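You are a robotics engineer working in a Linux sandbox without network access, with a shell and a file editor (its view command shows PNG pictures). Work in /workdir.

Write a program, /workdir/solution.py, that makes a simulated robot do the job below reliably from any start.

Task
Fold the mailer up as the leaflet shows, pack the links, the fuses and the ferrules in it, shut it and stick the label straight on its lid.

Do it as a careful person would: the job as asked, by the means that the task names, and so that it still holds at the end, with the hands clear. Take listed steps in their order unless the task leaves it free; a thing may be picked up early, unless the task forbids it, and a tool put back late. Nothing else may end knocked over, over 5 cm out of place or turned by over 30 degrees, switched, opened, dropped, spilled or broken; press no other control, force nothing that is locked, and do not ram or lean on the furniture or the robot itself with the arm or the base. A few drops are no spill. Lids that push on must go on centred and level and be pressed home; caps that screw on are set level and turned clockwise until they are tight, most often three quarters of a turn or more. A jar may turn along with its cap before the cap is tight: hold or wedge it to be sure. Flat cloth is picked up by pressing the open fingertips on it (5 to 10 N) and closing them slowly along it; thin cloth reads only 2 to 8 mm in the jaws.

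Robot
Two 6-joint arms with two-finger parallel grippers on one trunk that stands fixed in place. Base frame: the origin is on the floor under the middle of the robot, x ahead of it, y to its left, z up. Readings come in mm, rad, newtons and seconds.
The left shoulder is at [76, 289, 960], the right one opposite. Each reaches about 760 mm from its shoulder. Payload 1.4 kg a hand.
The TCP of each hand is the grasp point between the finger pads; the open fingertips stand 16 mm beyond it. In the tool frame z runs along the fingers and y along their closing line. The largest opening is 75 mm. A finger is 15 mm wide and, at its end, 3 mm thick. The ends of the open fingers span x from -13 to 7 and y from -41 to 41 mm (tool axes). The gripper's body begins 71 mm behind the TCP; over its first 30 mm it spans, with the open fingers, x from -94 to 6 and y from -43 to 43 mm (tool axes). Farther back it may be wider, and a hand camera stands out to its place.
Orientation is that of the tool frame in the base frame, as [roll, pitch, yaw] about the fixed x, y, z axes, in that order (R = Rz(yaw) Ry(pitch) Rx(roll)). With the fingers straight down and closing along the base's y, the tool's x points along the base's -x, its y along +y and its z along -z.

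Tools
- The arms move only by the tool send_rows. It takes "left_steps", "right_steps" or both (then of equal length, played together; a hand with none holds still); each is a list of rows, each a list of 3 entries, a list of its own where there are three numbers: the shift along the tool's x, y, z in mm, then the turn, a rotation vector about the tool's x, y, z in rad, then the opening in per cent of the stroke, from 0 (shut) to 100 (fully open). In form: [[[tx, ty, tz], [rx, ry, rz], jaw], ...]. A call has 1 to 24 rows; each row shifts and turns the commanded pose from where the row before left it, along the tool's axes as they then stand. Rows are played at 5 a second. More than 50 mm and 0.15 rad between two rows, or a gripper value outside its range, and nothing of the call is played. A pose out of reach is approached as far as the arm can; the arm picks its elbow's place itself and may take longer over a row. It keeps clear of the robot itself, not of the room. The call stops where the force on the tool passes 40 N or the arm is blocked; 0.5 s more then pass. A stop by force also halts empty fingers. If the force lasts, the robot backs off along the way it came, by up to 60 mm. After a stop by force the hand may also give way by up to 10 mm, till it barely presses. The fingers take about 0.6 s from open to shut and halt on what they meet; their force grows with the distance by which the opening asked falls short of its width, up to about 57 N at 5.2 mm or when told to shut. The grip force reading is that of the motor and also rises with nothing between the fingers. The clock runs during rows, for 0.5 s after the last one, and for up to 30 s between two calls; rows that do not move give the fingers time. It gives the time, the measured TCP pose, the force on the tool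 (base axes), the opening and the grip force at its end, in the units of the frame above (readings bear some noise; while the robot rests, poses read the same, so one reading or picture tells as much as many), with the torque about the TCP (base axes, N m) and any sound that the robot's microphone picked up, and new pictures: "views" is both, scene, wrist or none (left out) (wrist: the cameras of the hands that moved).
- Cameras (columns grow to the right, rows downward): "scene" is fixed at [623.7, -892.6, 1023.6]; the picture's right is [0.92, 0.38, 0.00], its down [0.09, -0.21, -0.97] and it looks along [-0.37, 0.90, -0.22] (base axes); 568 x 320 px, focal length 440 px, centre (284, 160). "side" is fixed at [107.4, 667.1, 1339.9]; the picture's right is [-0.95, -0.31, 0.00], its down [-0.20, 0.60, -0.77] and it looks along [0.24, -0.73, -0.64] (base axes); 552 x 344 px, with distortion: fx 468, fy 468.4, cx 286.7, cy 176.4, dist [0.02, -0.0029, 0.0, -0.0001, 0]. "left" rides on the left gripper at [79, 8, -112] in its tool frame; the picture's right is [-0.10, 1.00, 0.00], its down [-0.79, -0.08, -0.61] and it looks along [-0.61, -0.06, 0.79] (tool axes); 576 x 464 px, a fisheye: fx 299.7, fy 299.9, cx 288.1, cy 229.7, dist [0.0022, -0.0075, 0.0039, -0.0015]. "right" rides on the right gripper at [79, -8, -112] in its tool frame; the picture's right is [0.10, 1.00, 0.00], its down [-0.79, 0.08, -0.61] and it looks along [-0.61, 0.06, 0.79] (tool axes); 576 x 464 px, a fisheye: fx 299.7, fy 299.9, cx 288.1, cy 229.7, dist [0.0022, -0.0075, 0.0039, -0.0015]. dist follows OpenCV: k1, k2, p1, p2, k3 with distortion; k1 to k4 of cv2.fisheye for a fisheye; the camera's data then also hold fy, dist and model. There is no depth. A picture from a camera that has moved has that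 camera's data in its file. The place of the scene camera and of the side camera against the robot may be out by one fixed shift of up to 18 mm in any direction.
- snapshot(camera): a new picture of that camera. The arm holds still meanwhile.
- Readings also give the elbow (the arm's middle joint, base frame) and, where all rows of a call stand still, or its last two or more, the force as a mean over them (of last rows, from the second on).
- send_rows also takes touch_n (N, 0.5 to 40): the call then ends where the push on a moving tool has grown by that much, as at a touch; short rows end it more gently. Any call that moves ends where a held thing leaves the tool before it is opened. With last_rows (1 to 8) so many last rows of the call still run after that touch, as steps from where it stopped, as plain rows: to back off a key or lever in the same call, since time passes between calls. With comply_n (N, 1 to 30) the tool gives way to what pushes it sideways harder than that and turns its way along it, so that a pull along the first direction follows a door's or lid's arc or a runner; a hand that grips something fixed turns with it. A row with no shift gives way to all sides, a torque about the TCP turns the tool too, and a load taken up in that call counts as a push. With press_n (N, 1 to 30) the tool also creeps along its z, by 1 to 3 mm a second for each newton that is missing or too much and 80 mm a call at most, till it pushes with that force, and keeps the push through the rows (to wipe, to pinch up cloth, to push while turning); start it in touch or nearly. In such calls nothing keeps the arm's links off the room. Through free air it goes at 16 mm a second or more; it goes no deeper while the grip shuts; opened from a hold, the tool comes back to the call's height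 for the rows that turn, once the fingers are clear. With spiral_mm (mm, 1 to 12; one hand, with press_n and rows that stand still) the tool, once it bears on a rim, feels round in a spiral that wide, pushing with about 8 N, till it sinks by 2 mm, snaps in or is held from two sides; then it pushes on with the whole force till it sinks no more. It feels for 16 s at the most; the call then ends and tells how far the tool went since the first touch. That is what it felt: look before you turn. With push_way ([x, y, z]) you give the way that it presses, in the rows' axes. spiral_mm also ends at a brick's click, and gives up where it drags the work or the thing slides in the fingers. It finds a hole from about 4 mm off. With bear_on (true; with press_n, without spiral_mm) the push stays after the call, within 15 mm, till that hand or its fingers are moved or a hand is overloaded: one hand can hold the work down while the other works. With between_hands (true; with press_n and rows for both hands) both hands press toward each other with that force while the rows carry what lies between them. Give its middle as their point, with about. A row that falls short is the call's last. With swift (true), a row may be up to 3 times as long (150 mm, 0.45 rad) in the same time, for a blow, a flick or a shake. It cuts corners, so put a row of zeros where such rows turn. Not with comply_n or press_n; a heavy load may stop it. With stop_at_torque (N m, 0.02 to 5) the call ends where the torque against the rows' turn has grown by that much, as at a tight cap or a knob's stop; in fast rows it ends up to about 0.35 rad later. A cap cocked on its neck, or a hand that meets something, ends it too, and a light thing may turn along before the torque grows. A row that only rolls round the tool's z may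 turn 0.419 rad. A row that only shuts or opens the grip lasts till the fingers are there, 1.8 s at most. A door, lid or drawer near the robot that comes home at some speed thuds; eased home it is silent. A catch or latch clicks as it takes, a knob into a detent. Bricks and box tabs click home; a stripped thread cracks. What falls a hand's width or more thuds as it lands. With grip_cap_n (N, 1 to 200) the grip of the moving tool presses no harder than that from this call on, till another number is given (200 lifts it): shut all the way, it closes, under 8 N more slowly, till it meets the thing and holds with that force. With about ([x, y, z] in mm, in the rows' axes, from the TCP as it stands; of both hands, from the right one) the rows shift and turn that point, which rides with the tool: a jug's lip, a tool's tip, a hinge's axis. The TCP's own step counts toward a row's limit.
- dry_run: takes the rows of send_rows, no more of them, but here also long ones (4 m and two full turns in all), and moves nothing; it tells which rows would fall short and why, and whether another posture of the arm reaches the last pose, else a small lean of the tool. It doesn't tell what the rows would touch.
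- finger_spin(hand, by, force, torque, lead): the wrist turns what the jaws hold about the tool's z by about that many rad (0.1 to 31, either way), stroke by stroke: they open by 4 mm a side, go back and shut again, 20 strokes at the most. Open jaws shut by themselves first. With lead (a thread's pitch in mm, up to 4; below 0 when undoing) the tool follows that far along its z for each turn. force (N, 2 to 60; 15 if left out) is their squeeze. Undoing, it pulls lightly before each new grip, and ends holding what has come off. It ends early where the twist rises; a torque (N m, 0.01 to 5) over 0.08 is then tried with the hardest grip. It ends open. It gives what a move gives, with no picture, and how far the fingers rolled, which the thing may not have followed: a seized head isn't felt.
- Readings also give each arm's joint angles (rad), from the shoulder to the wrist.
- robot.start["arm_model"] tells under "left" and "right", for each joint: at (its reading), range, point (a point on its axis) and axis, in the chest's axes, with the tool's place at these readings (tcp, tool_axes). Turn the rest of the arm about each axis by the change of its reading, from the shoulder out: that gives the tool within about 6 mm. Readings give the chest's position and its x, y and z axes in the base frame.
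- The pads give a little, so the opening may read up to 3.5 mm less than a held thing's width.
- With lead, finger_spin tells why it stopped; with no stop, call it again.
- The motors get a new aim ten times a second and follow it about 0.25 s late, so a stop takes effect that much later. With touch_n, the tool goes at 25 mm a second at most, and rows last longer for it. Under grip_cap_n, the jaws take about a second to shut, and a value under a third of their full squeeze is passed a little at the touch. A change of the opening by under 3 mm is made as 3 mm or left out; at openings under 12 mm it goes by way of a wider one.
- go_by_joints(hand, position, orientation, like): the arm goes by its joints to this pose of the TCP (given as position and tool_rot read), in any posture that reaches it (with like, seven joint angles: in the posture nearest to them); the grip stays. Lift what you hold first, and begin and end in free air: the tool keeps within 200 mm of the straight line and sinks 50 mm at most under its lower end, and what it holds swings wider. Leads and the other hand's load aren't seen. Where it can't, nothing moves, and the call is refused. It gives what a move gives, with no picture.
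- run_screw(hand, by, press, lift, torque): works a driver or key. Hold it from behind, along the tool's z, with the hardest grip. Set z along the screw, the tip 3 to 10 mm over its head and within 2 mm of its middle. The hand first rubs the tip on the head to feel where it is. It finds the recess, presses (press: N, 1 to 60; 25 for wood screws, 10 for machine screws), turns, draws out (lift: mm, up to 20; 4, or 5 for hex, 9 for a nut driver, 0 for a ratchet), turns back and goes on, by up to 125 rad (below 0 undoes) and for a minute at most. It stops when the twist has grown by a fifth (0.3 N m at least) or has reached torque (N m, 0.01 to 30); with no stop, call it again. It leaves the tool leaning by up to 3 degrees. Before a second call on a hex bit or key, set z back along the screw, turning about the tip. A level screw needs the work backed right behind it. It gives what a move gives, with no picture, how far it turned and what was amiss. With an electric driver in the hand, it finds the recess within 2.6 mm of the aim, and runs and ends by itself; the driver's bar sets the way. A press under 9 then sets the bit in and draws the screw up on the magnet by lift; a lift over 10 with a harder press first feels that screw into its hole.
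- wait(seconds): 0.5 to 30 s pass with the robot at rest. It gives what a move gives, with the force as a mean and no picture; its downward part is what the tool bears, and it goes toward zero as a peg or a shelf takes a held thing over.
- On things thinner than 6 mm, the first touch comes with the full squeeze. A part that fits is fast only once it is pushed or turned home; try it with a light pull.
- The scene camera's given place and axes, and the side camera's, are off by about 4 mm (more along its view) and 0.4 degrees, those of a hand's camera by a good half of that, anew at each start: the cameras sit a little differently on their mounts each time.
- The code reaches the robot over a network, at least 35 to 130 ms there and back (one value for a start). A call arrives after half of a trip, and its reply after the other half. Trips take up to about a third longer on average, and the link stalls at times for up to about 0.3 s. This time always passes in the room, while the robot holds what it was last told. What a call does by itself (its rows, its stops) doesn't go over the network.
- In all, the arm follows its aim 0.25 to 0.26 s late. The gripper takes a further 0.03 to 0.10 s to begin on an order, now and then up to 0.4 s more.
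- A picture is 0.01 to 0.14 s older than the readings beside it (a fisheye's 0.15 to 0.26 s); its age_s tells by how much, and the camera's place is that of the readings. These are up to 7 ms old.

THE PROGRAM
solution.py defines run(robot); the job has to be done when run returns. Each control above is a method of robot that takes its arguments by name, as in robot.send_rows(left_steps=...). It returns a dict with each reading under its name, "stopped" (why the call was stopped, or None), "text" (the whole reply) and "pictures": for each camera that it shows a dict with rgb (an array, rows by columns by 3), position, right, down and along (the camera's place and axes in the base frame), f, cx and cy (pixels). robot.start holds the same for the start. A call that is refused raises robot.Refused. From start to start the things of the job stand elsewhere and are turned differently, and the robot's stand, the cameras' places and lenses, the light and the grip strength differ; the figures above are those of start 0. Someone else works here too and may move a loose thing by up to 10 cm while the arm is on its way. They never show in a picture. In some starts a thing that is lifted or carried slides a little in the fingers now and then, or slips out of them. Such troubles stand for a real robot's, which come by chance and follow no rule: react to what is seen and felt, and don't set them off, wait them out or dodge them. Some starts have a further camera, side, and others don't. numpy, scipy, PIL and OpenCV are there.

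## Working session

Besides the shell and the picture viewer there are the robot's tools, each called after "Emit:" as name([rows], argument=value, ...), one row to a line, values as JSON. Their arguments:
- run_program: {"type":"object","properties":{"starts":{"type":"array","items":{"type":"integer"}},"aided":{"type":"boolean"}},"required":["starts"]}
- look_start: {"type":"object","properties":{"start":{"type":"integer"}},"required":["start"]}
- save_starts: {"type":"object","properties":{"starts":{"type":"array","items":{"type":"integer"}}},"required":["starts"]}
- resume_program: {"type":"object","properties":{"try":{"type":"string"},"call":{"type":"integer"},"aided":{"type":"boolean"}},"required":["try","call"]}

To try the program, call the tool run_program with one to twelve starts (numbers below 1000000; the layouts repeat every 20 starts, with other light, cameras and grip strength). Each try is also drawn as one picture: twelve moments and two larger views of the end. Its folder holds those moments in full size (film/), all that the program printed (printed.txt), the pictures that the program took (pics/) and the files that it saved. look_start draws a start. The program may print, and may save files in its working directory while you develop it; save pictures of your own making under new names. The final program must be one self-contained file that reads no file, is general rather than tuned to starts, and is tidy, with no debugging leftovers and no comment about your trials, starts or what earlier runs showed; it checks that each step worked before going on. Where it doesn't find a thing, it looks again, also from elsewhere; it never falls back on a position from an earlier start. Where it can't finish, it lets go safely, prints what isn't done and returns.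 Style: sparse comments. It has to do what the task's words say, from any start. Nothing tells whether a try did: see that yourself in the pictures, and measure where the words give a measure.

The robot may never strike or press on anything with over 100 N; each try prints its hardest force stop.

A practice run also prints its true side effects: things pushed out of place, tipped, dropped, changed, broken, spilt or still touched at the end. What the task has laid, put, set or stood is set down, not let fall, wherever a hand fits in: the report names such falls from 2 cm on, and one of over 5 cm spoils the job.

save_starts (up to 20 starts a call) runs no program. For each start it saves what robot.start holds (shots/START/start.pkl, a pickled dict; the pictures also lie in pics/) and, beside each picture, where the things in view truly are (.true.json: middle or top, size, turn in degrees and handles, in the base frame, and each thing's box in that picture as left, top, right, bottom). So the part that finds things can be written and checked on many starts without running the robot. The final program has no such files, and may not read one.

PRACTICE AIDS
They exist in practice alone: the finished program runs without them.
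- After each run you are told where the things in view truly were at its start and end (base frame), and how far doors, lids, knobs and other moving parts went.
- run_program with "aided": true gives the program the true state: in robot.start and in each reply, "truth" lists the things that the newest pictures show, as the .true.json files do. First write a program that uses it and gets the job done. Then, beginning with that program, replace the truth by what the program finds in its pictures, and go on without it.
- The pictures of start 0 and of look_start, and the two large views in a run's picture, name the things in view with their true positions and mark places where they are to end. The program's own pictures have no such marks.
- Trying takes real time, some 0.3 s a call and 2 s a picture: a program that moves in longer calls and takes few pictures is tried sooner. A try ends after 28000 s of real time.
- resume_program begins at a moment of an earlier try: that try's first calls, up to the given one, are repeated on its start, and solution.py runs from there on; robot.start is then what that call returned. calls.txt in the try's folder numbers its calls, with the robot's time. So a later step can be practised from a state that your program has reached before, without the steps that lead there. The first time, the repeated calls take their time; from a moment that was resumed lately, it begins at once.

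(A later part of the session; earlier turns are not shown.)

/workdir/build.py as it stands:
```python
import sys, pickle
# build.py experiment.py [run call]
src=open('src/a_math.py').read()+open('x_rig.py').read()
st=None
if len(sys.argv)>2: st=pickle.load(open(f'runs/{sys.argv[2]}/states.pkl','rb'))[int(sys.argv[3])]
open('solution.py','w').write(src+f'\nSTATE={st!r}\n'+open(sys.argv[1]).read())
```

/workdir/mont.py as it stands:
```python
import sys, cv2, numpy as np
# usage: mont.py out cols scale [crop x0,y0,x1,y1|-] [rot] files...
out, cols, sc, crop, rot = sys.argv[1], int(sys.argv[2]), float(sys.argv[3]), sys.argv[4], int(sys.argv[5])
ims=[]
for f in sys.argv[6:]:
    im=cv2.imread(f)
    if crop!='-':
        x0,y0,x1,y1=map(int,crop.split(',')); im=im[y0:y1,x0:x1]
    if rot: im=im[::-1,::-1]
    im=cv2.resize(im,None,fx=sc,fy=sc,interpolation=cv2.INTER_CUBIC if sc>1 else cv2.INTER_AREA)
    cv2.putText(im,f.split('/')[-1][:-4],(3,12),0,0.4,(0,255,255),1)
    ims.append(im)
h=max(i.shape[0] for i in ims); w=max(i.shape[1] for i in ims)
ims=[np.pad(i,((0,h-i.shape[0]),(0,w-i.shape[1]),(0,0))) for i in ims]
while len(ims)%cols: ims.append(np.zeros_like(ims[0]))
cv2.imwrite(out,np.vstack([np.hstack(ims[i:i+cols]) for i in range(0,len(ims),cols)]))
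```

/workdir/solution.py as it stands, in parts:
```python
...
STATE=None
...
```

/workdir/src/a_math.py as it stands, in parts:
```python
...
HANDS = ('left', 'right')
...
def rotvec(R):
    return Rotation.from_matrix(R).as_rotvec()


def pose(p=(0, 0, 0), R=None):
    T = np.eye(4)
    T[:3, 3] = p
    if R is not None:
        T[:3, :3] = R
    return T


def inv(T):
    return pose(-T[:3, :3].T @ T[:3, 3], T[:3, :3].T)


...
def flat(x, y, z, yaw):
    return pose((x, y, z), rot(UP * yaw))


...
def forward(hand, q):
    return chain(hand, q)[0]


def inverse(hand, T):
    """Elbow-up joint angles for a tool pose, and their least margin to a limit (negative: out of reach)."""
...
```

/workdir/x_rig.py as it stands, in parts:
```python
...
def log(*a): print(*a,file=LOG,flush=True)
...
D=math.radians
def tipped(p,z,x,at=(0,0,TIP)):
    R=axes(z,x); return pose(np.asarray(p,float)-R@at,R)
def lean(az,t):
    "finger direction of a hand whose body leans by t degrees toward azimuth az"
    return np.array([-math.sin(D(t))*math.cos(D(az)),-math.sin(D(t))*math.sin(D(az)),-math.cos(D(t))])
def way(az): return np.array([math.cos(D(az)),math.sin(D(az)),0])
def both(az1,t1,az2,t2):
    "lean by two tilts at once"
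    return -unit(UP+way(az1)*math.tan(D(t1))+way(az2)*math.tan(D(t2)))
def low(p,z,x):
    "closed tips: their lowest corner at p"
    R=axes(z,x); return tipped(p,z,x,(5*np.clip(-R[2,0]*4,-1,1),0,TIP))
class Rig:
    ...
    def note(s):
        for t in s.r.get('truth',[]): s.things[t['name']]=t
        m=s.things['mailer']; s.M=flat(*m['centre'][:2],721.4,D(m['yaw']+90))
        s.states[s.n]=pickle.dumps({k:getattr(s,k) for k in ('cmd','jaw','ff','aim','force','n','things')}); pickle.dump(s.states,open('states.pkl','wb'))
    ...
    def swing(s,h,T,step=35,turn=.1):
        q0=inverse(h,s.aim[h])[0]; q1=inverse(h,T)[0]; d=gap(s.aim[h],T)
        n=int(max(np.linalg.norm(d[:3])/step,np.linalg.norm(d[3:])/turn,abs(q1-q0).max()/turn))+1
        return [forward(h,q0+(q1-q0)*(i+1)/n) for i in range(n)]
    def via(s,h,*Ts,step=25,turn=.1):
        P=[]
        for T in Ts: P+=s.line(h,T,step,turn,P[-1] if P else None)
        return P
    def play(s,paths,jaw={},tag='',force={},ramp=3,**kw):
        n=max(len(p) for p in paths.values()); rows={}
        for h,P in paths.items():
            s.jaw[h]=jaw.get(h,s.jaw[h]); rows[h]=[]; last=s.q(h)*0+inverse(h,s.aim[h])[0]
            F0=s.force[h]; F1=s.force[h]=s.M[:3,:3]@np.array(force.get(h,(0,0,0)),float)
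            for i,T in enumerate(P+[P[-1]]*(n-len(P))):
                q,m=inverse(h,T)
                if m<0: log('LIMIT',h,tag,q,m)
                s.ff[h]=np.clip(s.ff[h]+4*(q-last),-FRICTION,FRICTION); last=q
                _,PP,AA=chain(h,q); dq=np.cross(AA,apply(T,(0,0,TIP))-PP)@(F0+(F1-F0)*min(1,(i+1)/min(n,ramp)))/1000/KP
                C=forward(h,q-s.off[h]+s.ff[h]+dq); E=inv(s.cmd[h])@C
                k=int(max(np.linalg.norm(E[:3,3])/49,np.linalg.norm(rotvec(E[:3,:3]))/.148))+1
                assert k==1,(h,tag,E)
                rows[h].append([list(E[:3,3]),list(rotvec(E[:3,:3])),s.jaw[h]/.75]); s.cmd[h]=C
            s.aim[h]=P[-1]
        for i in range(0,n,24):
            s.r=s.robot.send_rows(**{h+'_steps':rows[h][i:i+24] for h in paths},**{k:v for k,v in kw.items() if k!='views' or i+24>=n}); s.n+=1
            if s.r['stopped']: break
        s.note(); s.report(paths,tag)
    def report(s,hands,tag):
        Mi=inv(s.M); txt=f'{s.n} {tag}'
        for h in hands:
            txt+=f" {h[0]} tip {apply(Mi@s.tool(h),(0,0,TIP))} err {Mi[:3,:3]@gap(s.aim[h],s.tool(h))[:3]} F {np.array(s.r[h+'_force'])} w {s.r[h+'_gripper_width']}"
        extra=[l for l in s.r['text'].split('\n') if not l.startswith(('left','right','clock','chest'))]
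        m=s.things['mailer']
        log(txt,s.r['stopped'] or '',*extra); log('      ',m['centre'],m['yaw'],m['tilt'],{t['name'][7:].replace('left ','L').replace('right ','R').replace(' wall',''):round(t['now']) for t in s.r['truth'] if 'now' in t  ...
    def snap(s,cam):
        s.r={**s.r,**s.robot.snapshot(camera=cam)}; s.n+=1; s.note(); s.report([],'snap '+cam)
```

```bash
cd /workdir; R=$(ls -dt runs/*|head -1); echo $R; cat $R/log.txt; ls $R/pics/*.png | xargs -n1 basename | tr '\n' ' '
```

```text
runs/008_start5
[[-15.   95.3  26.4]
 [ 85.3  26.  -45.3]
 [-50.   15.7 -85.2]]
1  r tip [  30.8 -177.9   99.5] err [  23.5 -144.3   38. ] F [0.6 0.4 1.3] w 0.0 l tip [-114.1   31.4   90.6] err [16.  -1.1 19. ] F [ 1.6 -2.4 -0.3] w 0.0 
       [351.0, 0.0, 721.0] -80.0 0 {}
2  r tip [  23.8 -180.8   55.8] err [  16.5 -147.2   39.3] F [-1.6  0.3  1.6] w 0.0 l tip [-119.2   35.    70.7] err [10.9  2.5 57.1] F [ 1.9 -1.2  1.3] w 0.0 
       [351.0, 0.0, 721.0] -80.0 0 {}
3 down r tip [  14.7 -183.6   46.1] err [   7.9 -150.    43.2] F [-0.5 -0.1  1. ] w 0.0 l tip [-119.1   34.6   69.7] err [11.1  2.1 69.6] F [ 0.  -0.1  1.1] w 0.0 
       [351.0, 0.0, 721.0] -80.0 0 {}
4 push l tip [-91.5  31.2  73.9] err [31.5 -1.2 73.5] F [-0.6 -0.9  0.3] w 0.0 
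       [351.0, 0.0, 721.0] -80.0 0 {}
5 20 l tip [-80.9  22.6 100. ] err [38.  -9.3 76.6] F [-0.2 -0.3 -2.2] w 0.0 
       [351.0, 0.0, 721.0] -80.0 0 {}
6 60 l tip [-51.6  29.3 131.5] err [36.6 -2.6 70.9] F [-0.3  0.1 -1.7] w 0.0 
       [351.0, 0.0, 721.0] -80.0 0 {}
7 90 l tip [-28.4  41.1 111.2] err [25.2  9.1 64.3] F [-0.8  1.   0.8] w 0.0 
       [351.0, 0.0, 721.0] -80.0 0 {}
8 off l tip [-91.6  26.6 118.5] err [23.3 -5.3 71.7] F [ 2.4 -2.1 -0.9] w 0.0 
       [351.0, 0.0, 721.0] -80.0 0 {}
9 110 l tip [-10.7  45.9 107.8] err [23.9 13.8 60.9] F [ 0.6 -0.6  0.1] w 0.0 
       [351.0, 0.0, 721.0] -80.0 0 {}
10 off l tip [-90.5  25.1 119.5] err [24.3 -6.9 72.6] F [ 1.8 -2.1 -0.5] w 0.0 
       [351.0, 0.0, 721.0] -80.0 0 {}
12 snap left  taken
       [351.0, 0.0, 721.0] -80.0 0 {}
13 125 l tip [  2.2  49.4 107. ] err [23.8 17.3 60.1] F [-2.8  0.6  0.5] w 0.0 
       [351.0, 0.0, 721.0] -80.0 0 {}
14 off l tip [-90.9  25.1 120.3] err [24.  -6.8 73.4] F [ 2.9 -2.8 -1.2] w 0.0 
       [351.0, 0.0, 721.0] -80.0 0 {}
16 snap left  taken
       [351.0, 0.0, 721.0] -80.0 0 {}
000_left.png 000_right.png 000_scene.png 000_side.png 002_left.png 002_right.png 005_left.png 006_left.png 007_left.png 009_left.png 009_scene.png 010_left.png 010_scene.png 011_left.png 011_scene.png 012_left.png 012_scene.png 015_left.png 016_left.png 016_scene.png 017_left.png 017_scene.png 020_left.png 
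```

```bash
cd /workdir; R=runs/008_start5; ls $R/film; python3 mont.py v/a.png 2 1 - 0 $R/film/0[26]*.png
cat > e1.py <<'EOF'
def run(robot):
    g=Rig(robot,5,STATE); M=g.M; L,R=HANDS
    hold=lambda z: M@low((5,-35,z),lean(-90,35),way(-90))
    Z=both(90,30,180,12)
    at=lambda u,z: M@low((u,35,z),Z,np.cross(Z,way(0))*-1)
    def rows(h,P):
        out=[];C=g.cmd[h]
        for T in P:
            T=forward(h,inverse(h,T)[0]-g.off[h]); E=inv(C)@T; C=T; out.append([list(E[:3,3]),list(rotvec(E[:3,:3])),0])
        return out
    a=rows(R,g.swing(R,hold(60)));b=rows(L,g.swing(L,at(-130,70))); log(len(a),len(b))
    n=max(len(a),len(b)); pad=lambda a:a+[[[0,0,0],[0,0,0],0]]*(n-len(a))
    for kw in (dict(right_steps=a),dict(left_steps=b),dict(left_steps=pad(b),right_steps=pad(a))):
        t=time.time(); r=robot.dry_run(**kw); log(list(kw),time.time()-t,{k:v for k,v in r.items() if k!='truth'})
    g.play({R:g.swing(R,hold(60)),L:g.swing(L,at(-130,70))},{L:0,R:0}); log(g.r['text'])
EOF
python3 build.py e1.py
```

```text
00_0s.png
01_5s.png
02_11s.png
03_14s.png
04_16s.png
05_18s.png
06_20s.png
07_41s.png
08_44s.png
09_46s.png
10_67s.png
11_67s.png
```

Emit:
run_program(starts=[5], aided=true)

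```text
start 5: the program ran to its end; ended at 4 s after 4 calls; force stops 0; side effects: none; picture: runs/009_start5/film.png
truly, at the start (base frame, mm): mailer middle [351.0, 0.0, 721.0], turned -80.0 degrees; links middle [543.0, -144.0, 737.0], turned -4.0 degrees; mailer inside top [355.0, 1.0, 723.0], turned -80.0 degrees; fuses middle [537.0, -222.0, 737.0], turned -4.0 degrees; ferrules middle [531.0, -300.0, 737.0], turned -4.0 degrees; label middle [442.0, 405.0, 795.0], turned -91.0 degrees; mailer left front ear middle [249.0, 86.0, 721.0], turned to -0.0 degrees (shut 90.0, open 0.0); mailer left outer wall middle [330.0, 117.0, 721.0], turned to -0.0 degrees (shut 90.0, open 0.0); mailer front wall middle [266.0, -15.0, 721.0], turned to 0.0 degrees (shut 90.0, open 0.0); mailer left wall top middle [323.0, 156.0, 721.0], turned to -0.0 degrees (shut 90.0, open 0.0); mailer left inner wall middle [317.0, 193.0, 721.0], turned to -0.0 degrees (shut 90.0, open 0.0); mailer left back ear middle [417.0, 117.0, 721.0], turned to 0.0 degrees (shut 90.0, open 0.0); mailer back wall middle [437.0, 16.0, 721.0], turned to -0.0 degrees (shut 90.0, open 0.0); mailer right front ear middle [285.0, -116.0, 721.0], turned to -0.0 degrees (shut 90.0, open 0.0); mailer right outer wall middle [372.0, -117.0, 721.0], turned to -0.0 degrees (shut 90.0, open 0.0); mailer left lid wing middle [503.0, 127.0, 721.0], turned to 0.0 degrees (shut 90.0, open 0.0)
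truly, at the end (base frame, mm): mailer middle [351.0, 0.0, 721.0], turned -80.0 degrees; links middle [543.0, -144.0, 737.0], turned -4.0 degrees; mailer inside top [355.0, 1.0, 723.0], turned -80.0 degrees; fuses middle [537.0, -222.0, 737.0], turned -4.0 degrees; ferrules middle [531.0, -300.0, 737.0], turned -4.0 degrees; label middle [442.0, 405.0, 795.0], turned -91.0 degrees; mailer front wall middle [266.0, -15.0, 721.0], turned to 0.0 degrees (shut 90.0, open 0.0); mailer left front ear middle [249.0, 86.0, 721.0], turned to -0.0 degrees (shut 90.0, open 0.0); mailer right inner wall middle [386.0, -192.0, 721.0], turned to -0.0 degrees (shut 90.0, open 0.0); mailer right wall top middle [379.0, -155.0, 721.0], turned to -0.0 degrees (shut 90.0, open 0.0); mailer right outer wall middle [372.0, -117.0, 721.0], turned to -0.0 degrees (shut 90.0, open 0.0); mailer right back ear middle [454.0, -85.0, 721.0], turned to 0.0 degrees (shut 90.0, open 0.0); mailer left outer wall middle [330.0, 117.0, 721.0], turned to -0.0 degrees (shut 90.0, open 0.0); spares board middle [529.0, -222.0, 724.0], turned -94.0 degrees; mailer right front ear middle [285.0, -116.0, 721.0], turned to -0.0 degrees (shut 90.0, open 0.0); mailer left wall top middle [323.0, 156.0, 721.0], turned to -0.0 degrees (shut 90.0, open 0.0)
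truly, parts that move: mailer left front ear turns from 90 (shut) to 0 (open) degrees: -0 at the start, -0 to -0 on the way, -0 at the end; mailer left outer wall turns from 90 (shut) to 0 (open) degrees: -0 at the start, -0 to -0 on the way, -0 at the end; mailer front wall turns from 90 (shut) to 0 (open) degrees: 0 at the start, 0 to 0 on the way, 0 at the end; mailer left wall top turns from 90 (shut) to 0 (open) degrees: -0 at the start, -0 to -0 on the way, -0 at the end; mailer left inner wall turns from 90 (shut) to 0 (open) degrees: -0 at the start, -0 to -0 on the way, -0 at the end; mailer left back ear turns from 90 (shut) to 0 (open) degrees: 0 at the start, 0 to 0 on the way, 0 at the end; mailer back wall turns from 90 (shut) to 0 (open) degrees: -0 at the start, -0 to -0 on the way, -0 at the end; mailer right front ear turns from 90 (shut) to 0 (open) degrees: -0 at the start, -0 to -0 on the way, -0 at the end
```

```bash
cd /workdir; R=$(ls -dt runs/*|head -1); echo $R; cat $R/log.txt | cut -c1-900
```

```text
runs/009_start5
19 16
['right_steps'] 0.14773821830749512 {'stopped': None, 'text': 'every row is in reach', 'every row is in reach': '', 'pictures': {}}
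['left_steps'] 0.16297435760498047 {'stopped': None, 'text': "left hand would fall short: row 14, 15, 16 (row 14: the arm would meet the robot's body; short by 8.0 mm and 0.087 rad; no clear posture reaches the last pose from here)", 'left hand would fall short': "row 14, 15, 16 (row 14: the arm would meet the robot's body; short by 8.0 mm and 0.087 rad; no clear posture reaches the last pose from here)", 'pictures': {}}
['left_steps', 'right_steps'] 0.19530224800109863 {'stopped': None, 'text': "left hand would fall short: row 14, 15, 16 (row 14: the arm would meet the robot's body; short by 8.0 mm and 0.087 rad; no clear posture reaches the last pose from here)", 'left hand would fall short': "row 14, 15, 16 (row 14: the arm would meet the robot's body; short by 8.0 mm and 0.087 rad; no clear posture reaches the last pose from here)", 'pictures': {}}
1  r tip [  30.5 -177.5  100.3] err [  23.1 -143.9   38.8] F [0.7 0.5 1.3] w 0.0 l tip [-114.6   31.2   90.5] err [15.5 -1.2 18.9] F [ 1.6 -2.3 -0.4] w 0.0 
       [351.0, 0.0, 721.0] -80.0 0 {}
clock: 3.6
left_position: [226.3, 10.1, 831.3]
left_tool_rot: [3.049, 0.494, 1.986]
left_force: [1.6, -2.3, -0.4]
left_moment: [0.03, 0.01, -0.02]
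left_gripper_width: 0.0
left_grasp_force: 41.1
left_joint angles: [1.087, 0.157, 0.0, 2.33, 0.157, 1.63, -0.061]
left_elbow: [89.1, 246.1, 1220.9]
left hand out of reach, approached as far as the arm can: row 14 (row 14: the arm would meet the robot's body; short by 8.0 mm and 0.087 rad)
right_position: [413.3, -173.5, 839.1]
right_tool_rot: [3.083, 0.445, -1.875]
right_force: [0.7, 0.5, 1.3]
right_moment: [-0.02, 0.06, -0.09]
right_gripper_width: 0.0
right_grasp_force: 41.0
right_joint angles: [0.258, 0.426, 0.0, 1.881, 0.639, 1.164, -0.983]
right_elbow: [185.0, -267.1, 1200.0]
left joints allow a turn about the tool's z of: [1.222, -2.269]
right joints allow a turn about the tool's z of: [3.142, -1.047]
chest position: [0.1, -0.1, 960.1]
chest axes: [[1.0, 0.0, 0.0], [0.0, 1.0, 0.0], [0.0, 0.0, 1.0]]
```

View /workdir/v/a.png

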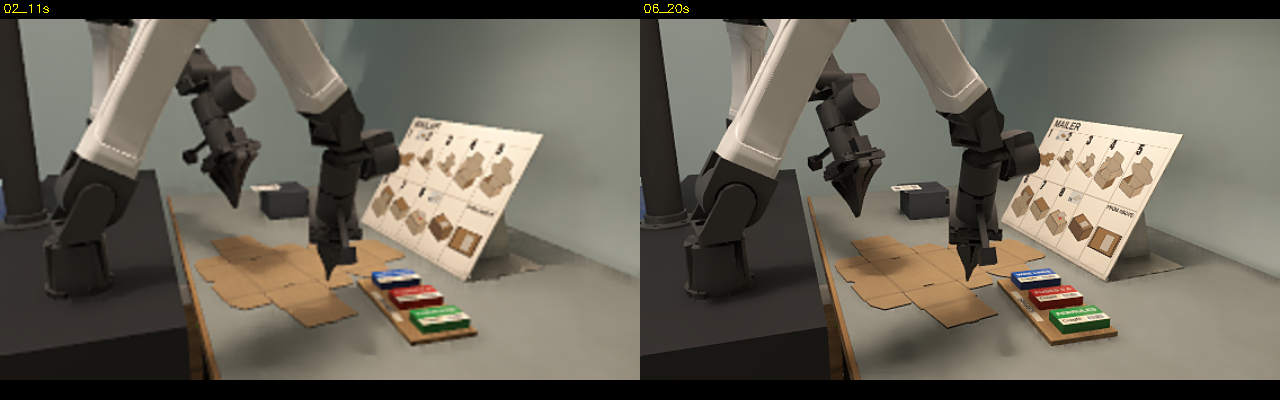

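```bash
cd /workdir
python3 - <<'EOF'
s=open('x_rig.py').read()
s=s.replace("            if s.r['stopped']: break\n","            if s.r['stopped'] or 'out of reach' in s.r['text']:\n                s.note(); s.report(paths,tag); raise SystemExit('short')\n")
s=s.replace("if not l.startswith(('left','right','clock','chest'))]","if not l.startswith(('left_','right_','left joints','right joints','clock','chest'))]")
open('x_rig.py','w').write(s)
EOF
cat > e1.py <<'EOF'
def run(robot):
    g=Rig(robot,5,STATE); M=g.M; L,R=HANDS
    def probe(h,A,d):
        rows=[];C=g.cmd[h]
        for T in (pose((0,0,0))@pose((A[0,3],A[1,3],max(A[2,3],930)),A[:3,:3]),A,pose(d)@A):
            E=inv(C)@T; C=T; rows.append([list(E[:3,3]),list(rotvec(E[:3,:3])),0])
        g.n+=1; return robot.dry_run(**{h+'_steps':rows})['text'][28:110]
    for z in (720,740,760,780,820,860,900):
        log('cam back',z,probe(L,tipped((350,150,z),(0,0,-1),(-1,0,0)),(-200,0,0)))
    for z in (720,760,820):
        log('cam left',z,probe(L,tipped((350,100,z),(0,0,-1),(0,1,0)),(-250,0,0)))
    hold=lambda z: M@low((5,-35,z),lean(-90,35),way(-90))
    Z=both(70,30,180,8)
    at=lambda u,z: M@low((u,35,z),Z,way(70))
    g.play({R:g.swing(R,hold(60)),L:g.swing(L,at(-100,90))},{L:0,R:0})
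    g.play({R:g.via(R,hold(15)),L:g.via(L,at(-130,12))},views='wrist')
    g.play({R:g.via(R,hold(1.4),step=4),L:g.via(L,at(-130,-1.4),step=3)},force={R:(0,0,-12),L:(0,0,-2)},ramp=6,tag='down')
    g.play({L:g.via(L,at(-124,-1.4),step=1)},force={L:(4,0,-1)},ramp=6,tag='push',views='wrist')
    arc=lambda a,r=71,dz=-3: at(-51.5-r*math.cos(D(a))-2,r*math.sin(D(a))+dz)
    g.play({L:[arc(a) for a in np.linspace(2,20,8)]},force={L:(3,0,1)},tag='20',views='wrist')
    g.play({L:[arc(a) for a in np.linspace(24,60,8)]},force={L:(2,0,.5)},tag='60',views='wrist')
    g.play({L:g.via(L,at(-75,55),at(-54,45),step=5)},force={L:(1,0,0)},tag='90',views='both')
    g.play({L:g.via(L,at(-115,45),step=10)},tag='off',views='both')
    g.play({L:g.via(L,at(-35,45),step=10)},force={L:(1,0,0)},tag='110',views='both')
    g.play({L:g.via(L,at(-115,45),step=10)},tag='off',views='both')
    robot.wait(seconds=20); g.n+=1; g.snap(L)
    g.play({L:g.via(L,at(-22,45),step=10)},force={L:(1,0,0)},tag='125',views='both')
    g.play({L:g.via(L,at(-115,45),step=10)},tag='off',views='both')
    robot.wait(seconds=20); g.n+=1; g.snap(L)
EOF
python3 build.py e1.py
```

```text
(no output)
```

Emit:
run_program(starts=[5], aided=true)

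```text
start 5: the program crashed; ended at 6 s after 12 calls; force stops 0; side effects: none; picture: runs/010_start5/film.png
truly, at the start (base frame, mm): mailer middle [351.0, 0.0, 721.0], turned -80.0 degrees; links middle [543.0, -144.0, 737.0], turned -4.0 degrees; mailer inside top [355.0, 1.0, 723.0], turned -80.0 degrees; fuses middle [537.0, -222.0, 737.0], turned -4.0 degrees; ferrules middle [531.0, -300.0, 737.0], turned -4.0 degrees; label middle [442.0, 405.0, 795.0], turned -91.0 degrees; mailer left front ear middle [249.0, 86.0, 721.0], turned to -0.0 degrees (shut 90.0, open 0.0); mailer left outer wall middle [330.0, 117.0, 721.0], turned to -0.0 degrees (shut 90.0, open 0.0); mailer front wall middle [266.0, -15.0, 721.0], turned to 0.0 degrees (shut 90.0, open 0.0); mailer left wall top middle [323.0, 156.0, 721.0], turned to -0.0 degrees (shut 90.0, open 0.0); mailer left inner wall middle [317.0, 193.0, 721.0], turned to -0.0 degrees (shut 90.0, open 0.0); mailer left back ear middle [417.0, 117.0, 721.0], turned to 0.0 degrees (shut 90.0, open 0.0); mailer back wall middle [437.0, 16.0, 721.0], turned to -0.0 degrees (shut 90.0, open 0.0); mailer right front ear middle [285.0, -116.0, 721.0], turned to -0.0 degrees (shut 90.0, open 0.0); mailer right outer wall middle [372.0, -117.0, 721.0], turned to -0.0 degrees (shut 90.0, open 0.0); mailer left lid wing middle [503.0, 127.0, 721.0], turned to 0.0 degrees (shut 90.0, open 0.0)
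truly, at the end (base frame, mm): mailer middle [351.0, 0.0, 721.0], turned -80.0 degrees; links middle [543.0, -144.0, 737.0], turned -4.0 degrees; mailer inside top [355.0, 1.0, 723.0], turned -80.0 degrees; fuses middle [537.0, -222.0, 737.0], turned -4.0 degrees; ferrules middle [531.0, -300.0, 737.0], turned -4.0 degrees; label middle [442.0, 405.0, 795.0], turned -91.0 degrees; mailer left front ear middle [249.0, 86.0, 721.0], turned to -0.0 degrees (shut 90.0, open 0.0); mailer front wall middle [266.0, -15.0, 721.0], turned to 0.0 degrees (shut 90.0, open 0.0); mailer right outer wall middle [372.0, -117.0, 721.0], turned to -0.0 degrees (shut 90.0, open 0.0); mailer back wall middle [437.0, 16.0, 721.0], turned to -0.0 degrees (shut 90.0, open 0.0); mailer right back ear middle [454.0, -85.0, 721.0], turned to 0.0 degrees (shut 90.0, open 0.0); mailer right front ear middle [285.0, -116.0, 721.0], turned to -0.0 degrees (shut 90.0, open 0.0); mailer right wall top middle [379.0, -155.0, 721.0], turned to -0.0 degrees (shut 90.0, open 0.0); mailer left outer wall middle [330.0, 117.0, 721.0], turned to -0.0 degrees (shut 90.0, open 0.0); mailer right inner wall middle [386.0, -192.0, 721.0], turned to -0.0 degrees (shut 90.0, open 0.0); mailer left wall top middle [323.0, 156.0, 721.0], turned to -0.0 degrees (shut 90.0, open 0.0)
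truly, parts that move: mailer left front ear turns from 90 (shut) to 0 (open) degrees: -0 at the start, -0 to -0 on the way, -0 at the end; mailer left outer wall turns from 90 (shut) to 0 (open) degrees: -0 at the start, -0 to -0 on the way, -0 at the end; mailer front wall turns from 90 (shut) to 0 (open) degrees: 0 at the start, 0 to 0 on the way, 0 at the end; mailer left wall top turns from 90 (shut) to 0 (open) degrees: -0 at the start, -0 to -0 on the way, -0 at the end; mailer left inner wall turns from 90 (shut) to 0 (open) degrees: -0 at the start, -0 to -0 on the way, -0 at the end; mailer left back ear turns from 90 (shut) to 0 (open) degrees: 0 at the start, 0 to 0 on the way, 0 at the end; mailer back wall turns from 90 (shut) to 0 (open) degrees: -0 at the start, -0 to -0 on the way, -0 at the end; mailer right front ear turns from 90 (shut) to 0 (open) degrees: -0 at the start, -0 to -0 on the way, -0 at the end
short
```

```bash
cd /workdir; R=$(ls -dt runs/*|head -1); echo $R; cat $R/log.txt; ls $R/pics/*.png | xargs -n1 basename | tr '\n' ' '; tail -1 $R/calls.txt
```

```text
runs/010_start5
cam back 720 row 3 (row 3: the arm would meet the robot's body; short by 116.0 mm and 0.0 rad; 
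cam back 740 row 3 (row 3: the arm would meet the robot's body; short by 21.0 mm and 0.0 rad; n
cam back 760 row 3 (row 3: the arm would meet the robot's body; short by 21.0 mm and 0.0 rad; n
cam back 780 row 3 (row 3: the arm would meet the robot's body; short by 21.0 mm and 0.0 rad; n
cam back 820 row 3 (row 3: the arm would meet the robot's body; short by 21.0 mm and 0.0 rad; n
cam back 860 row 3 (row 3: the arm would meet the robot's body; short by 18.0 mm and 0.0 rad; a
cam back 900 
cam left 720 row 3 (row 3: the arm would meet the robot's body; short by 129.0 mm and 0.0 rad; 
cam left 760 row 3 (row 3: the arm would meet the robot's body; short by 129.0 mm and 0.0 rad; 
cam left 820 row 3 (row 3: the arm would meet the robot's body; short by 114.0 mm and 0.0 rad; 
11  r tip [  3.6 -32.1  61. ] err [-1.3 -1.1 -1.8] F [-2.  -0.3  1.5] w 0.0 l tip [-102.    31.3   93.2] err [-0.2  0.3  0.9] F [ 2.  -2.1 -0.3] w 0.0 
       [351.0, 0.0, 721.0] -80.0 0 {}
12  r tip [  2.5 -30.2  16.7] err [-2.4  0.7 -1.2] F [-0.5 -0.2  1. ] w 0.0 l tip [-123.8   32.8   35.8] err [ 8.   1.8 21.6] F [ 1.2 -0.4  2. ] w 0.0  left hand out of reach, approached as far as the arm can: row 3 (row 3: the arm would meet the robot's body; short by 4.0 mm and 0.0 rad)
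       [351.0, 0.0, 721.0] -80.0 0 {}
000_left.png 000_right.png 000_scene.png 000_side.png 013_left.png 013_right.png 12 6.3 s send_rows
```

```bash
cd /workdir
cat > e1.py <<'EOF'
def run(robot):
    g=Rig(robot,5,STATE); M=g.M; L,R=HANDS
    grab=lambda M,z: M@tipped((0,0,z),lean(-90,25),way(-90))
    g.play({R:g.swing(R,grab(M,60)),L:g.swing(L,tipped((330,250,900),(0,0,-1),(-1,0,0)))},{L:0})
    g.play({R:g.via(R,grab(M,15))})
    g.play({R:g.via(R,grab(M,3),step=4)},force={R:(0,0,-6)},ramp=5,tag='down')
    g.play({R:g.via(R,grab(flat(395,30,721.4,0),3),step=5,turn=.02)},force={R:(2,1,-6)},tag='drag',views='wrist')
    M=g.M
    g.play({R:g.via(R,grab(M,40),step=8)})
    hold=lambda z: M@low((5,-35,z),lean(-90,35),way(-90))
    Z=both(90,30,180,10)
    at=lambda u,z: M@low((u,35,z),Z,np.cross(Z,way(0))*-1)
    g.play({R:g.swing(R,hold(40)),L:g.swing(L,at(-120,90))},{L:0,R:0})
    g.play({R:g.via(R,hold(15)),L:g.via(L,at(-130,12))},views='wrist')
    g.play({R:g.via(R,hold(1.4),step=4),L:g.via(L,at(-130,-1.4),step=3)},force={R:(0,0,-12),L:(0,0,-2)},ramp=6,tag='down')
    g.play({L:g.via(L,at(-124,-1.4),step=1)},force={L:(4,0,-1)},ramp=6,tag='push',views='wrist')
    arc=lambda a,r=71,dz=-3: at(-51.5-r*math.cos(D(a))-2,r*math.sin(D(a))+dz)
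    g.play({L:[arc(a) for a in np.linspace(2,20,8)]},force={L:(3,0,1)},tag='20',views='wrist')
    g.play({L:[arc(a) for a in np.linspace(24,60,8)]},force={L:(2,0,.5)},tag='60',views='wrist')
    g.play({L:g.via(L,at(-75,55),at(-54,45),step=5)},force={L:(1,0,0)},tag='90',views='both')
    g.play({L:g.via(L,at(-115,45),step=10)},tag='off',views='both')
    g.play({L:g.via(L,at(-35,45),step=10)},force={L:(1,0,0)},tag='110',views='both')
    g.play({L:g.via(L,at(-115,45),step=10)},tag='off',views='both')
    robot.wait(seconds=20); g.n+=1; g.snap(L)
    g.play({L:g.via(L,at(-22,45),step=10)},force={L:(1,0,0)},tag='125',views='both')
    g.play({L:g.via(L,at(-115,45),step=10)},tag='off',views='both')
    robot.wait(seconds=20); g.n+=1; g.snap(L)
EOF
python3 build.py e1.py
```

```text
(no output)
```

Emit:
run_program(starts=[5], aided=true)

```text
start 5: the program ran to its end; ended at 80 s after 21 calls; force stops 0; side effects: mb box is still touched; picture: runs/011_start5/film.png
truly, at the start (base frame, mm): mailer middle [351.0, 0.0, 721.0], turned -80.0 degrees; links middle [543.0, -144.0, 737.0], turned -4.0 degrees; mailer inside top [355.0, 1.0, 723.0], turned -80.0 degrees; fuses middle [537.0, -222.0, 737.0], turned -4.0 degrees; ferrules middle [531.0, -300.0, 737.0], turned -4.0 degrees; label middle [442.0, 405.0, 795.0], turned -91.0 degrees; mailer left front ear middle [249.0, 86.0, 721.0], turned to -0.0 degrees (shut 90.0, open 0.0); mailer left outer wall middle [330.0, 117.0, 721.0], turned to -0.0 degrees (shut 90.0, open 0.0); mailer front wall middle [266.0, -15.0, 721.0], turned to 0.0 degrees (shut 90.0, open 0.0); mailer left wall top middle [323.0, 156.0, 721.0], turned to -0.0 degrees (shut 90.0, open 0.0); mailer left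 inner wall middle [317.0, 193.0, 721.0], turned to -0.0 degrees (shut 90.0, open 0.0); mailer left back ear middle [417.0, 117.0, 721.0], turned to 0.0 degrees (shut 90.0, open 0.0); mailer back wall middle [437.0, 16.0, 721.0], turned to -0.0 degrees (shut 90.0, open 0.0); mailer right front ear middle [285.0, -116.0, 721.0], turned to -0.0 degrees (shut 90.0, open 0.0); mailer right outer wall middle [372.0, -117.0, 721.0], turned to -0.0 degrees (shut 90.0, open 0.0); mailer left lid wing middle [503.0, 127.0, 721.0], turned to 0.0 degrees (shut 90.0, open 0.0)
truly, at the end (base frame, mm): mailer middle [379.0, 18.0, 721.0], turned -82.0 degrees; links middle [543.0, -144.0, 737.0], turned -4.0 degrees; mailer inside top [383.0, 18.0, 723.0], turned -82.0 degrees; fuses middle [537.0, -222.0, 737.0], turned -4.0 degrees; ferrules middle [531.0, -300.0, 737.0], turned -4.0 degrees; label middle [442.0, 405.0, 795.0], turned -91.0 degrees; mailer right outer wall middle [394.0, -100.0, 721.0], turned to 0.0 degrees (shut 90.0, open 0.0); mailer front wall middle [293.0, 7.0, 721.0], turned to 0.0 degrees (shut 90.0, open 0.0); mailer left front ear middle [280.0, 108.0, 722.0], turned to 0.0 degrees (shut 90.0, open 0.0); mailer back wall middle [465.0, 29.0, 721.0], turned to 0.0 degrees (shut 90.0, open 0.0); mailer right front ear middle [307.0, -95.0, 722.0], turned to 0.0 degrees (shut 90.0, open 0.0); mailer right back ear middle [477.0, -73.0, 722.0], turned to 0.0 degrees (shut 90.0, open 0.0); mailer right wall top middle [399.0, -139.0, 721.0], turned to 0.0 degrees (shut 90.0, open 0.0); mailer left outer wall middle [363.0, 136.0, 721.0], turned to -0.0 degrees (shut 90.0, open 0.0); mailer right inner wall middle [405.0, -176.0, 721.0], turned to -0.0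 degrees (shut 90.0, open 0.0); mailer left wall top middle [358.0, 174.0, 721.0], turned to 0.0 degrees (shut 90.0, open 0.0)
truly, parts that move: mailer left front ear turns from 90 (shut) to 0 (open) degrees: -0 at the start, -0 to -0 on the way, 0 at the end; mailer left outer wall turns from 90 (shut) to 0 (open) degrees: -0 at the start, -0 to -0 on the way, -0 at the end; mailer front wall turns from 90 (shut) to 0 (open) degrees: 0 at the start, 0 to 0 on the way, 0 at the end; mailer left wall top turns from 90 (shut) to 0 (open) degrees: -0 at the start, -0 to -0 on the way, 0 at the end; mailer left inner wall turns from 90 (shut) to 0 (open) degrees: -0 at the start, -0 to -0 on the way, -0 at the end; mailer left back ear turns from 90 (shut) to 0 (open) degrees: 0 at the start, 0 to 0 on the way, 0 at the end; mailer back wall turns from 90 (shut) to 0 (open) degrees: -0 at the start, -0 to -0 on the way, 0 at the end; mailer right front ear turns from 90 (shut) to 0 (open) degrees: -0 at the start, -0 to -0 on the way, 0 at the end
```

```bash
cd /workdir; R=$(ls -dt runs/*|head -1); echo $R; cat $R/log.txt; ls $R/pics/*.png | xargs -n1 basename | tr '\n' ' '; tail -1 $R/calls.txt
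```

```text
runs/011_start5
1  r tip [-2.5 -1.4 57.8] err [-2.4 -1.3 -2.1] F [0.  0.4 1.6] w 75.0 l tip [ 21.8 250.5 178.5] err [-0.9  0.5 -0.1] F [ 2.4 -1.1  0.2] w 0.0 
       [351.0, 0.0, 721.0] -80.0 0 {}
2  r tip [-2.8  0.1 13.5] err [-2.7  0.1 -1.5] F [1.2 0.1 2.7] w 75.0 
       [351.0, 0.0, 721.0] -80.0 0 {}
3 down r tip [-6.7 -4.1  3. ] err [-6.4 -3.9  0.1] F [-3.7 -2.1 12.1] w 74.8 
       [351.0, 0.0, 721.0] -80.0 0 {}
4 drag r tip [14.   4.7  3.1] err [-3.4 -4.6  0.2] F [-7.2 -4.9  8.1] w 74.8 
       [379.0, 18.0, 722.0] -82.0 0 {}
5  r tip [-1.  -1.8 38.1] err [-1.9 -1.6 -1.9] F [ 3.1  2.4 -1.6] w 75.0 
       [378.0, 18.0, 722.0] -82.0 0 {}
6  r tip [  5.1 -32.8  42. ] err [-0.9 -1.6 -0.8] F [ 2.9  1.6 -0.2] w 0.0 l tip [-119.6   31.4   92.1] err [-0.5  0.9 -0.3] F [ 0.7 -1.2 -1.7] w 0.0 
       [378.0, 18.0, 722.0] -82.0 0 {}
7  r tip [  5.2 -31.7  16.8] err [-0.8 -0.7 -1.1] F [ 0.3 -0.2  0.3] w 0.0 l tip [-129.9   33.2   12.8] err [-0.8  2.6 -1.7] F [0.3 1.1 3. ] w 0.0 
       [378.0, 18.0, 722.0] -82.0 0 {}
8 down r tip [ -3.7 -38.3   1.8] err [-9.3 -6.9 -2.3] F [ 0.2 -1.1 15.2] w 0.0 l tip [-132.4   37.6    3. ] err [-3.3  6.8  2. ] F [-4.1  6.1 15.8] w 0.0 
       [378.0, 18.0, 721.0] -82.0 0 {}
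9 push l tip [-127.9   39.9    2.7] err [-4.7  8.9  1.9] F [-9.2  6.3 16.7] w 0.0 
       [378.0, 18.0, 721.0] -82.0 0 {}
10 20 l tip [-103.6   19.9   34.6] err [ 15.7 -10.3  10.3] F [ 0.8 -1.6 -2.7] w 0.0 
       [379.0, 18.0, 721.0] -82.0 0 {}
11 60 l tip [-76.1  25.1  68.4] err [12.2 -5.2  7.1] F [-2.   0.9 -2. ] w 0.0 
       [379.0, 18.0, 721.0] -82.0 0 {}
12 90 l tip [-49.   29.1  49. ] err [ 4.7 -1.5  1.4] F [-1.8  1.1  0.9] w 0.0 
       [379.0, 18.0, 721.0] -82.0 0 {}
13 off l tip [-115.3   31.3   47.3] err [-0.3  0.5 -0.1] F [ 2.2 -1.1 -2.9] w 0.0 
       [379.0, 18.0, 721.0] -82.0 0 {}
14 110 l tip [-29.   28.7  50.1] err [ 5.6 -1.9  2.5] F [-2.4  2.3  1.4] w 0.0 
       [379.0, 18.0, 721.0] -82.0 0 {}
15 off l tip [-116.1   31.4   47.9] err [-1.1  0.6  0.4] F [ 2.1 -2.2 -1.3] w 0.0 
       [379.0, 18.0, 721.0] -82.0 0 {}
17 snap left  taken
       [379.0, 18.0, 721.0] -82.0 0 {}
18 125 l tip [-15.9  28.6  49.8] err [ 5.7 -2.   2.1] F [-2.6  1.6  1.2] w 0.0 
       [379.0, 18.0, 721.0] -82.0 0 {}
19 off l tip [-115.7   31.5   47.7] err [-0.7  0.8  0.2] F [-0.6 -0.8  0.9] w 0.0 
       [379.0, 18.0, 721.0] -82.0 0 {}
21 snap left  taken
       [379.0, 18.0, 721.0] -82.0 0 {}
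000_left.png 000_right.png 000_scene.png 000_side.png 005_right.png 009_left.png 009_right.png 012_left.png 013_left.png 015_left.png 016_left.png 016_scene.png 017_left.png 017_scene.png 018_left.png 018_scene.png 019_left.png 019_scene.png 022_left.png 023_left.png 023_scene.png 024_left.png 024_scene.png 027_left.png 21 80.2 s snapshot
```

```bash
cd /workdir; cat > e1.py <<'EOF'
def run(robot):
    g=Rig(robot,5,STATE); M=g.M; L,R=HANDS
    hold=lambda z,u=5: M@low((u,-35,z),lean(-90,35),way(-90))
    Z=both(90,30,180,10)
    at=lambda u,z: M@low((u,35,z),Z,np.cross(Z,way(0))*-1)
    g.play({R:g.via(R,hold(0),step=4),L:g.via(L,at(-128,0),step=3)},tag='down')
    g.play({R:[hold(1)]*3,L:[at(-128,0)]*3},force={R:(0,0,-6)},tag='press',views='wrist')
    g.play({R:g.via(R,hold(1,-4),step=2)},force={R:(-4,0,-6)},tag='drag',views='wrist')
    g.play({R:[hold(1,-4)]*3,L:[at(-128,0)]*3},force={R:(-3,0,-12),L:(4,0,0)},tag='load',views='wrist')
    M=g.M; du=0
    arc=lambda a,r=71,dz=-3: at(-51.5-r*math.cos(D(a))-2,r*math.sin(D(a))+dz)
    g.play({L:[arc(a,dz=0) for a in np.linspace(0,20,10)]},force={L:(4,0,1)},tag='20',views='wrist')
    if g.things['mailer front wall']['now']<5: return
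    g.play({L:[arc(a) for a in np.linspace(24,60,8)]},force={L:(2,0,.5)},tag='60',views='wrist')
    g.play({L:g.via(L,at(-75,55),at(-54,45),step=5)},force={L:(1,0,0)},tag='90',views='both')
    g.play({L:g.via(L,at(-115,45),step=10)},tag='off',views='both')
    g.play({L:g.via(L,at(-35,45),step=10)},force={L:(1,0,0)},tag='110',views='both')
    g.play({L:g.via(L,at(-115,45),step=10)},tag='off',views='both')
    robot.wait(seconds=20); g.n+=1; g.snap(L)
    g.play({L:g.via(L,at(-22,45),step=10)},force={L:(1,0,0)},tag='125',views='both')
    g.play({L:g.via(L,at(-115,45),step=10)},tag='off',views='both')
    robot.wait(seconds=20); g.n+=1; g.snap(L)
EOF
python3 build.py e1.py 011_start5 7
```

```text
(no output)
```

Emit:
resume_program(try="011_start5", call=7, aided=true)

```text
start 5: the program ran to its end; ended at 25 s after 5 calls; force stops 0; side effects: mb box is still touched; picture: runs/012_start5/film.png
truly, at the start (base frame, mm): mailer middle [351.0, 0.0, 721.0], turned -80.0 degrees; links middle [543.0, -144.0, 737.0], turned -4.0 degrees; mailer inside top [355.0, 1.0, 723.0], turned -80.0 degrees; fuses middle [537.0, -222.0, 737.0], turned -4.0 degrees; ferrules middle [531.0, -300.0, 737.0], turned -4.0 degrees; label middle [442.0, 405.0, 795.0], turned -91.0 degrees; mailer left front ear middle [249.0, 86.0, 721.0], turned to -0.0 degrees (shut 90.0, open 0.0); mailer left outer wall middle [330.0, 117.0, 721.0], turned to -0.0 degrees (shut 90.0, open 0.0); mailer front wall middle [266.0, -15.0, 721.0], turned to 0.0 degrees (shut 90.0, open 0.0); mailer left wall top middle [323.0, 156.0, 721.0], turned to -0.0 degrees (shut 90.0, open 0.0); mailer left inner wall middle [317.0, 193.0, 721.0], turned to -0.0 degrees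 (shut 90.0, open 0.0); mailer left back ear middle [417.0, 117.0, 721.0], turned to 0.0 degrees (shut 90.0, open 0.0); mailer back wall middle [437.0, 16.0, 721.0], turned to -0.0 degrees (shut 90.0, open 0.0); mailer right front ear middle [285.0, -116.0, 721.0], turned to -0.0 degrees (shut 90.0, open 0.0); mailer right outer wall middle [372.0, -117.0, 721.0], turned to -0.0 degrees (shut 90.0, open 0.0); mailer left lid wing middle [503.0, 127.0, 721.0], turned to 0.0 degrees (shut 90.0, open 0.0)
truly, at the end (base frame, mm): mailer middle [375.0, 17.0, 721.0], turned -83.0 degrees; links middle [543.0, -144.0, 737.0], turned -4.0 degrees; mailer inside top [379.0, 17.0, 723.0], turned -83.0 degrees; fuses middle [537.0, -222.0, 737.0], turned -4.0 degrees; ferrules middle [531.0, -300.0, 737.0], turned -4.0 degrees; label middle [442.0, 405.0, 795.0], turned -91.0 degrees; mailer front wall middle [289.0, 7.0, 722.0], turned to 0.0 degrees (shut 90.0, open 0.0); mailer right outer wall middle [388.0, -101.0, 722.0], turned to 0.0 degrees (shut 90.0, open 0.0); mailer left front ear middle [278.0, 109.0, 722.0], turned to 0.0 degrees (shut 90.0, open 0.0); mailer back wall middle [461.0, 27.0, 722.0], turned to 0.0 degrees (shut 90.0, open 0.0); mailer right back ear middle [471.0, -75.0, 722.0], turned to 0.0 degrees (shut 90.0, open 0.0); mailer right front ear middle [302.0, -95.0, 722.0], turned to 0.0 degrees (shut 90.0, open 0.0); mailer right wall top middle [393.0, -140.0, 722.0], turned to 0.0 degrees (shut 90.0, open 0.0); mailer left outer wall middle [361.0, 135.0, 722.0], turned to 0.0 degrees (shut 90.0, open 0.0); mailer right inner wall middle [397.0, -178.0, 722.0], turned to -0.0 degrees (shut 90.0, open 0.0); mailer left wall top middle [356.0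, 174.0, 722.0], turned to 0.0 degrees (shut 90.0, open 0.0)
truly, parts that move: mailer left front ear turns from 90 (shut) to 0 (open) degrees: -0 at the start, -0 to -0 on the way, 0 at the end; mailer left outer wall turns from 90 (shut) to 0 (open) degrees: -0 at the start, -0 to -0 on the way, 0 at the end; mailer front wall turns from 90 (shut) to 0 (open) degrees: 0 at the start, 0 to 0 on the way, 0 at the end; mailer left wall top turns from 90 (shut) to 0 (open) degrees: -0 at the start, -0 to -0 on the way, 0 at the end; mailer left inner wall turns from 90 (shut) to 0 (open) degrees: -0 at the start, -0 to -0 on the way, -0 at the end; mailer left back ear turns from 90 (shut) to 0 (open) degrees: 0 at the start, 0 to 0 on the way, 0 at the end; mailer back wall turns from 90 (shut) to 0 (open) degrees: -0 at the start, -0 to -0 on the way, 0 at the end; mailer right front ear turns from 90 (shut) to 0 (open) degrees: -0 at the start, -0 to -0 on the way, 0 at the end
```

```bash
cd /workdir; R=$(ls -dt runs/*|head -1); echo $R; cat $R/log.txt; ls $R/pics/*.png | xargs -n1 basename | tr '\n' ' '; tail -1 $R/calls.txt
```

```text
runs/012_start5
8 down r tip [  3.1 -30.7   4.2] err [-1.9  0.2  1.4] F [-1.3 -0.8  3.4] w 0.0 l tip [-130.2   36.2    3.5] err [-2.1  5.4  1.1] F [-2.1  2.3 10.8] w 0.0 
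       [378.0, 18.0, 722.0] -82.0 0 {}
9 press r tip [  2.4 -31.7   3.4] err [-2.5 -0.8 -0.4] F [-0.4 -1.6  5.8] w 0.0 l tip [-130.2   36.2    3.5] err [-2.1  5.4  1.1] F [-2.   4.  10.9] w 0.0 
       [378.0, 18.0, 721.0] -82.0 0 {}
10 drag r tip [ -3.2 -31.9   3.3] err [-3.7 -1.4 -0.6] F [5.2 0.3 5.4] w 0.0 
       [374.0, 17.0, 721.0] -83.0 0 {}
11 load r tip [ -3.3 -32.9   2.1] err [-3.8 -2.3 -1.6] F [ 4.2  1.8 11. ] w 0.0 l tip [-123.4   35.9    3.4] err [0.9 6.7 1. ] F [-7.2  5.4  9.5] w 0.0 
       [374.0, 17.0, 721.0] -83.0 0 {}
12 20 l tip [-97.3  19.4  40.7] err [ 22.5 -10.9  13.3] F [-0.2 -1.  -2.1] w 0.0 
       [375.0, 17.0, 721.0] -83.0 0 {}
010_left.png 010_right.png 013_left.png 013_right.png 014_right.png 015_left.png 015_right.png 017_left.png 12 24.5 s send_rows
```

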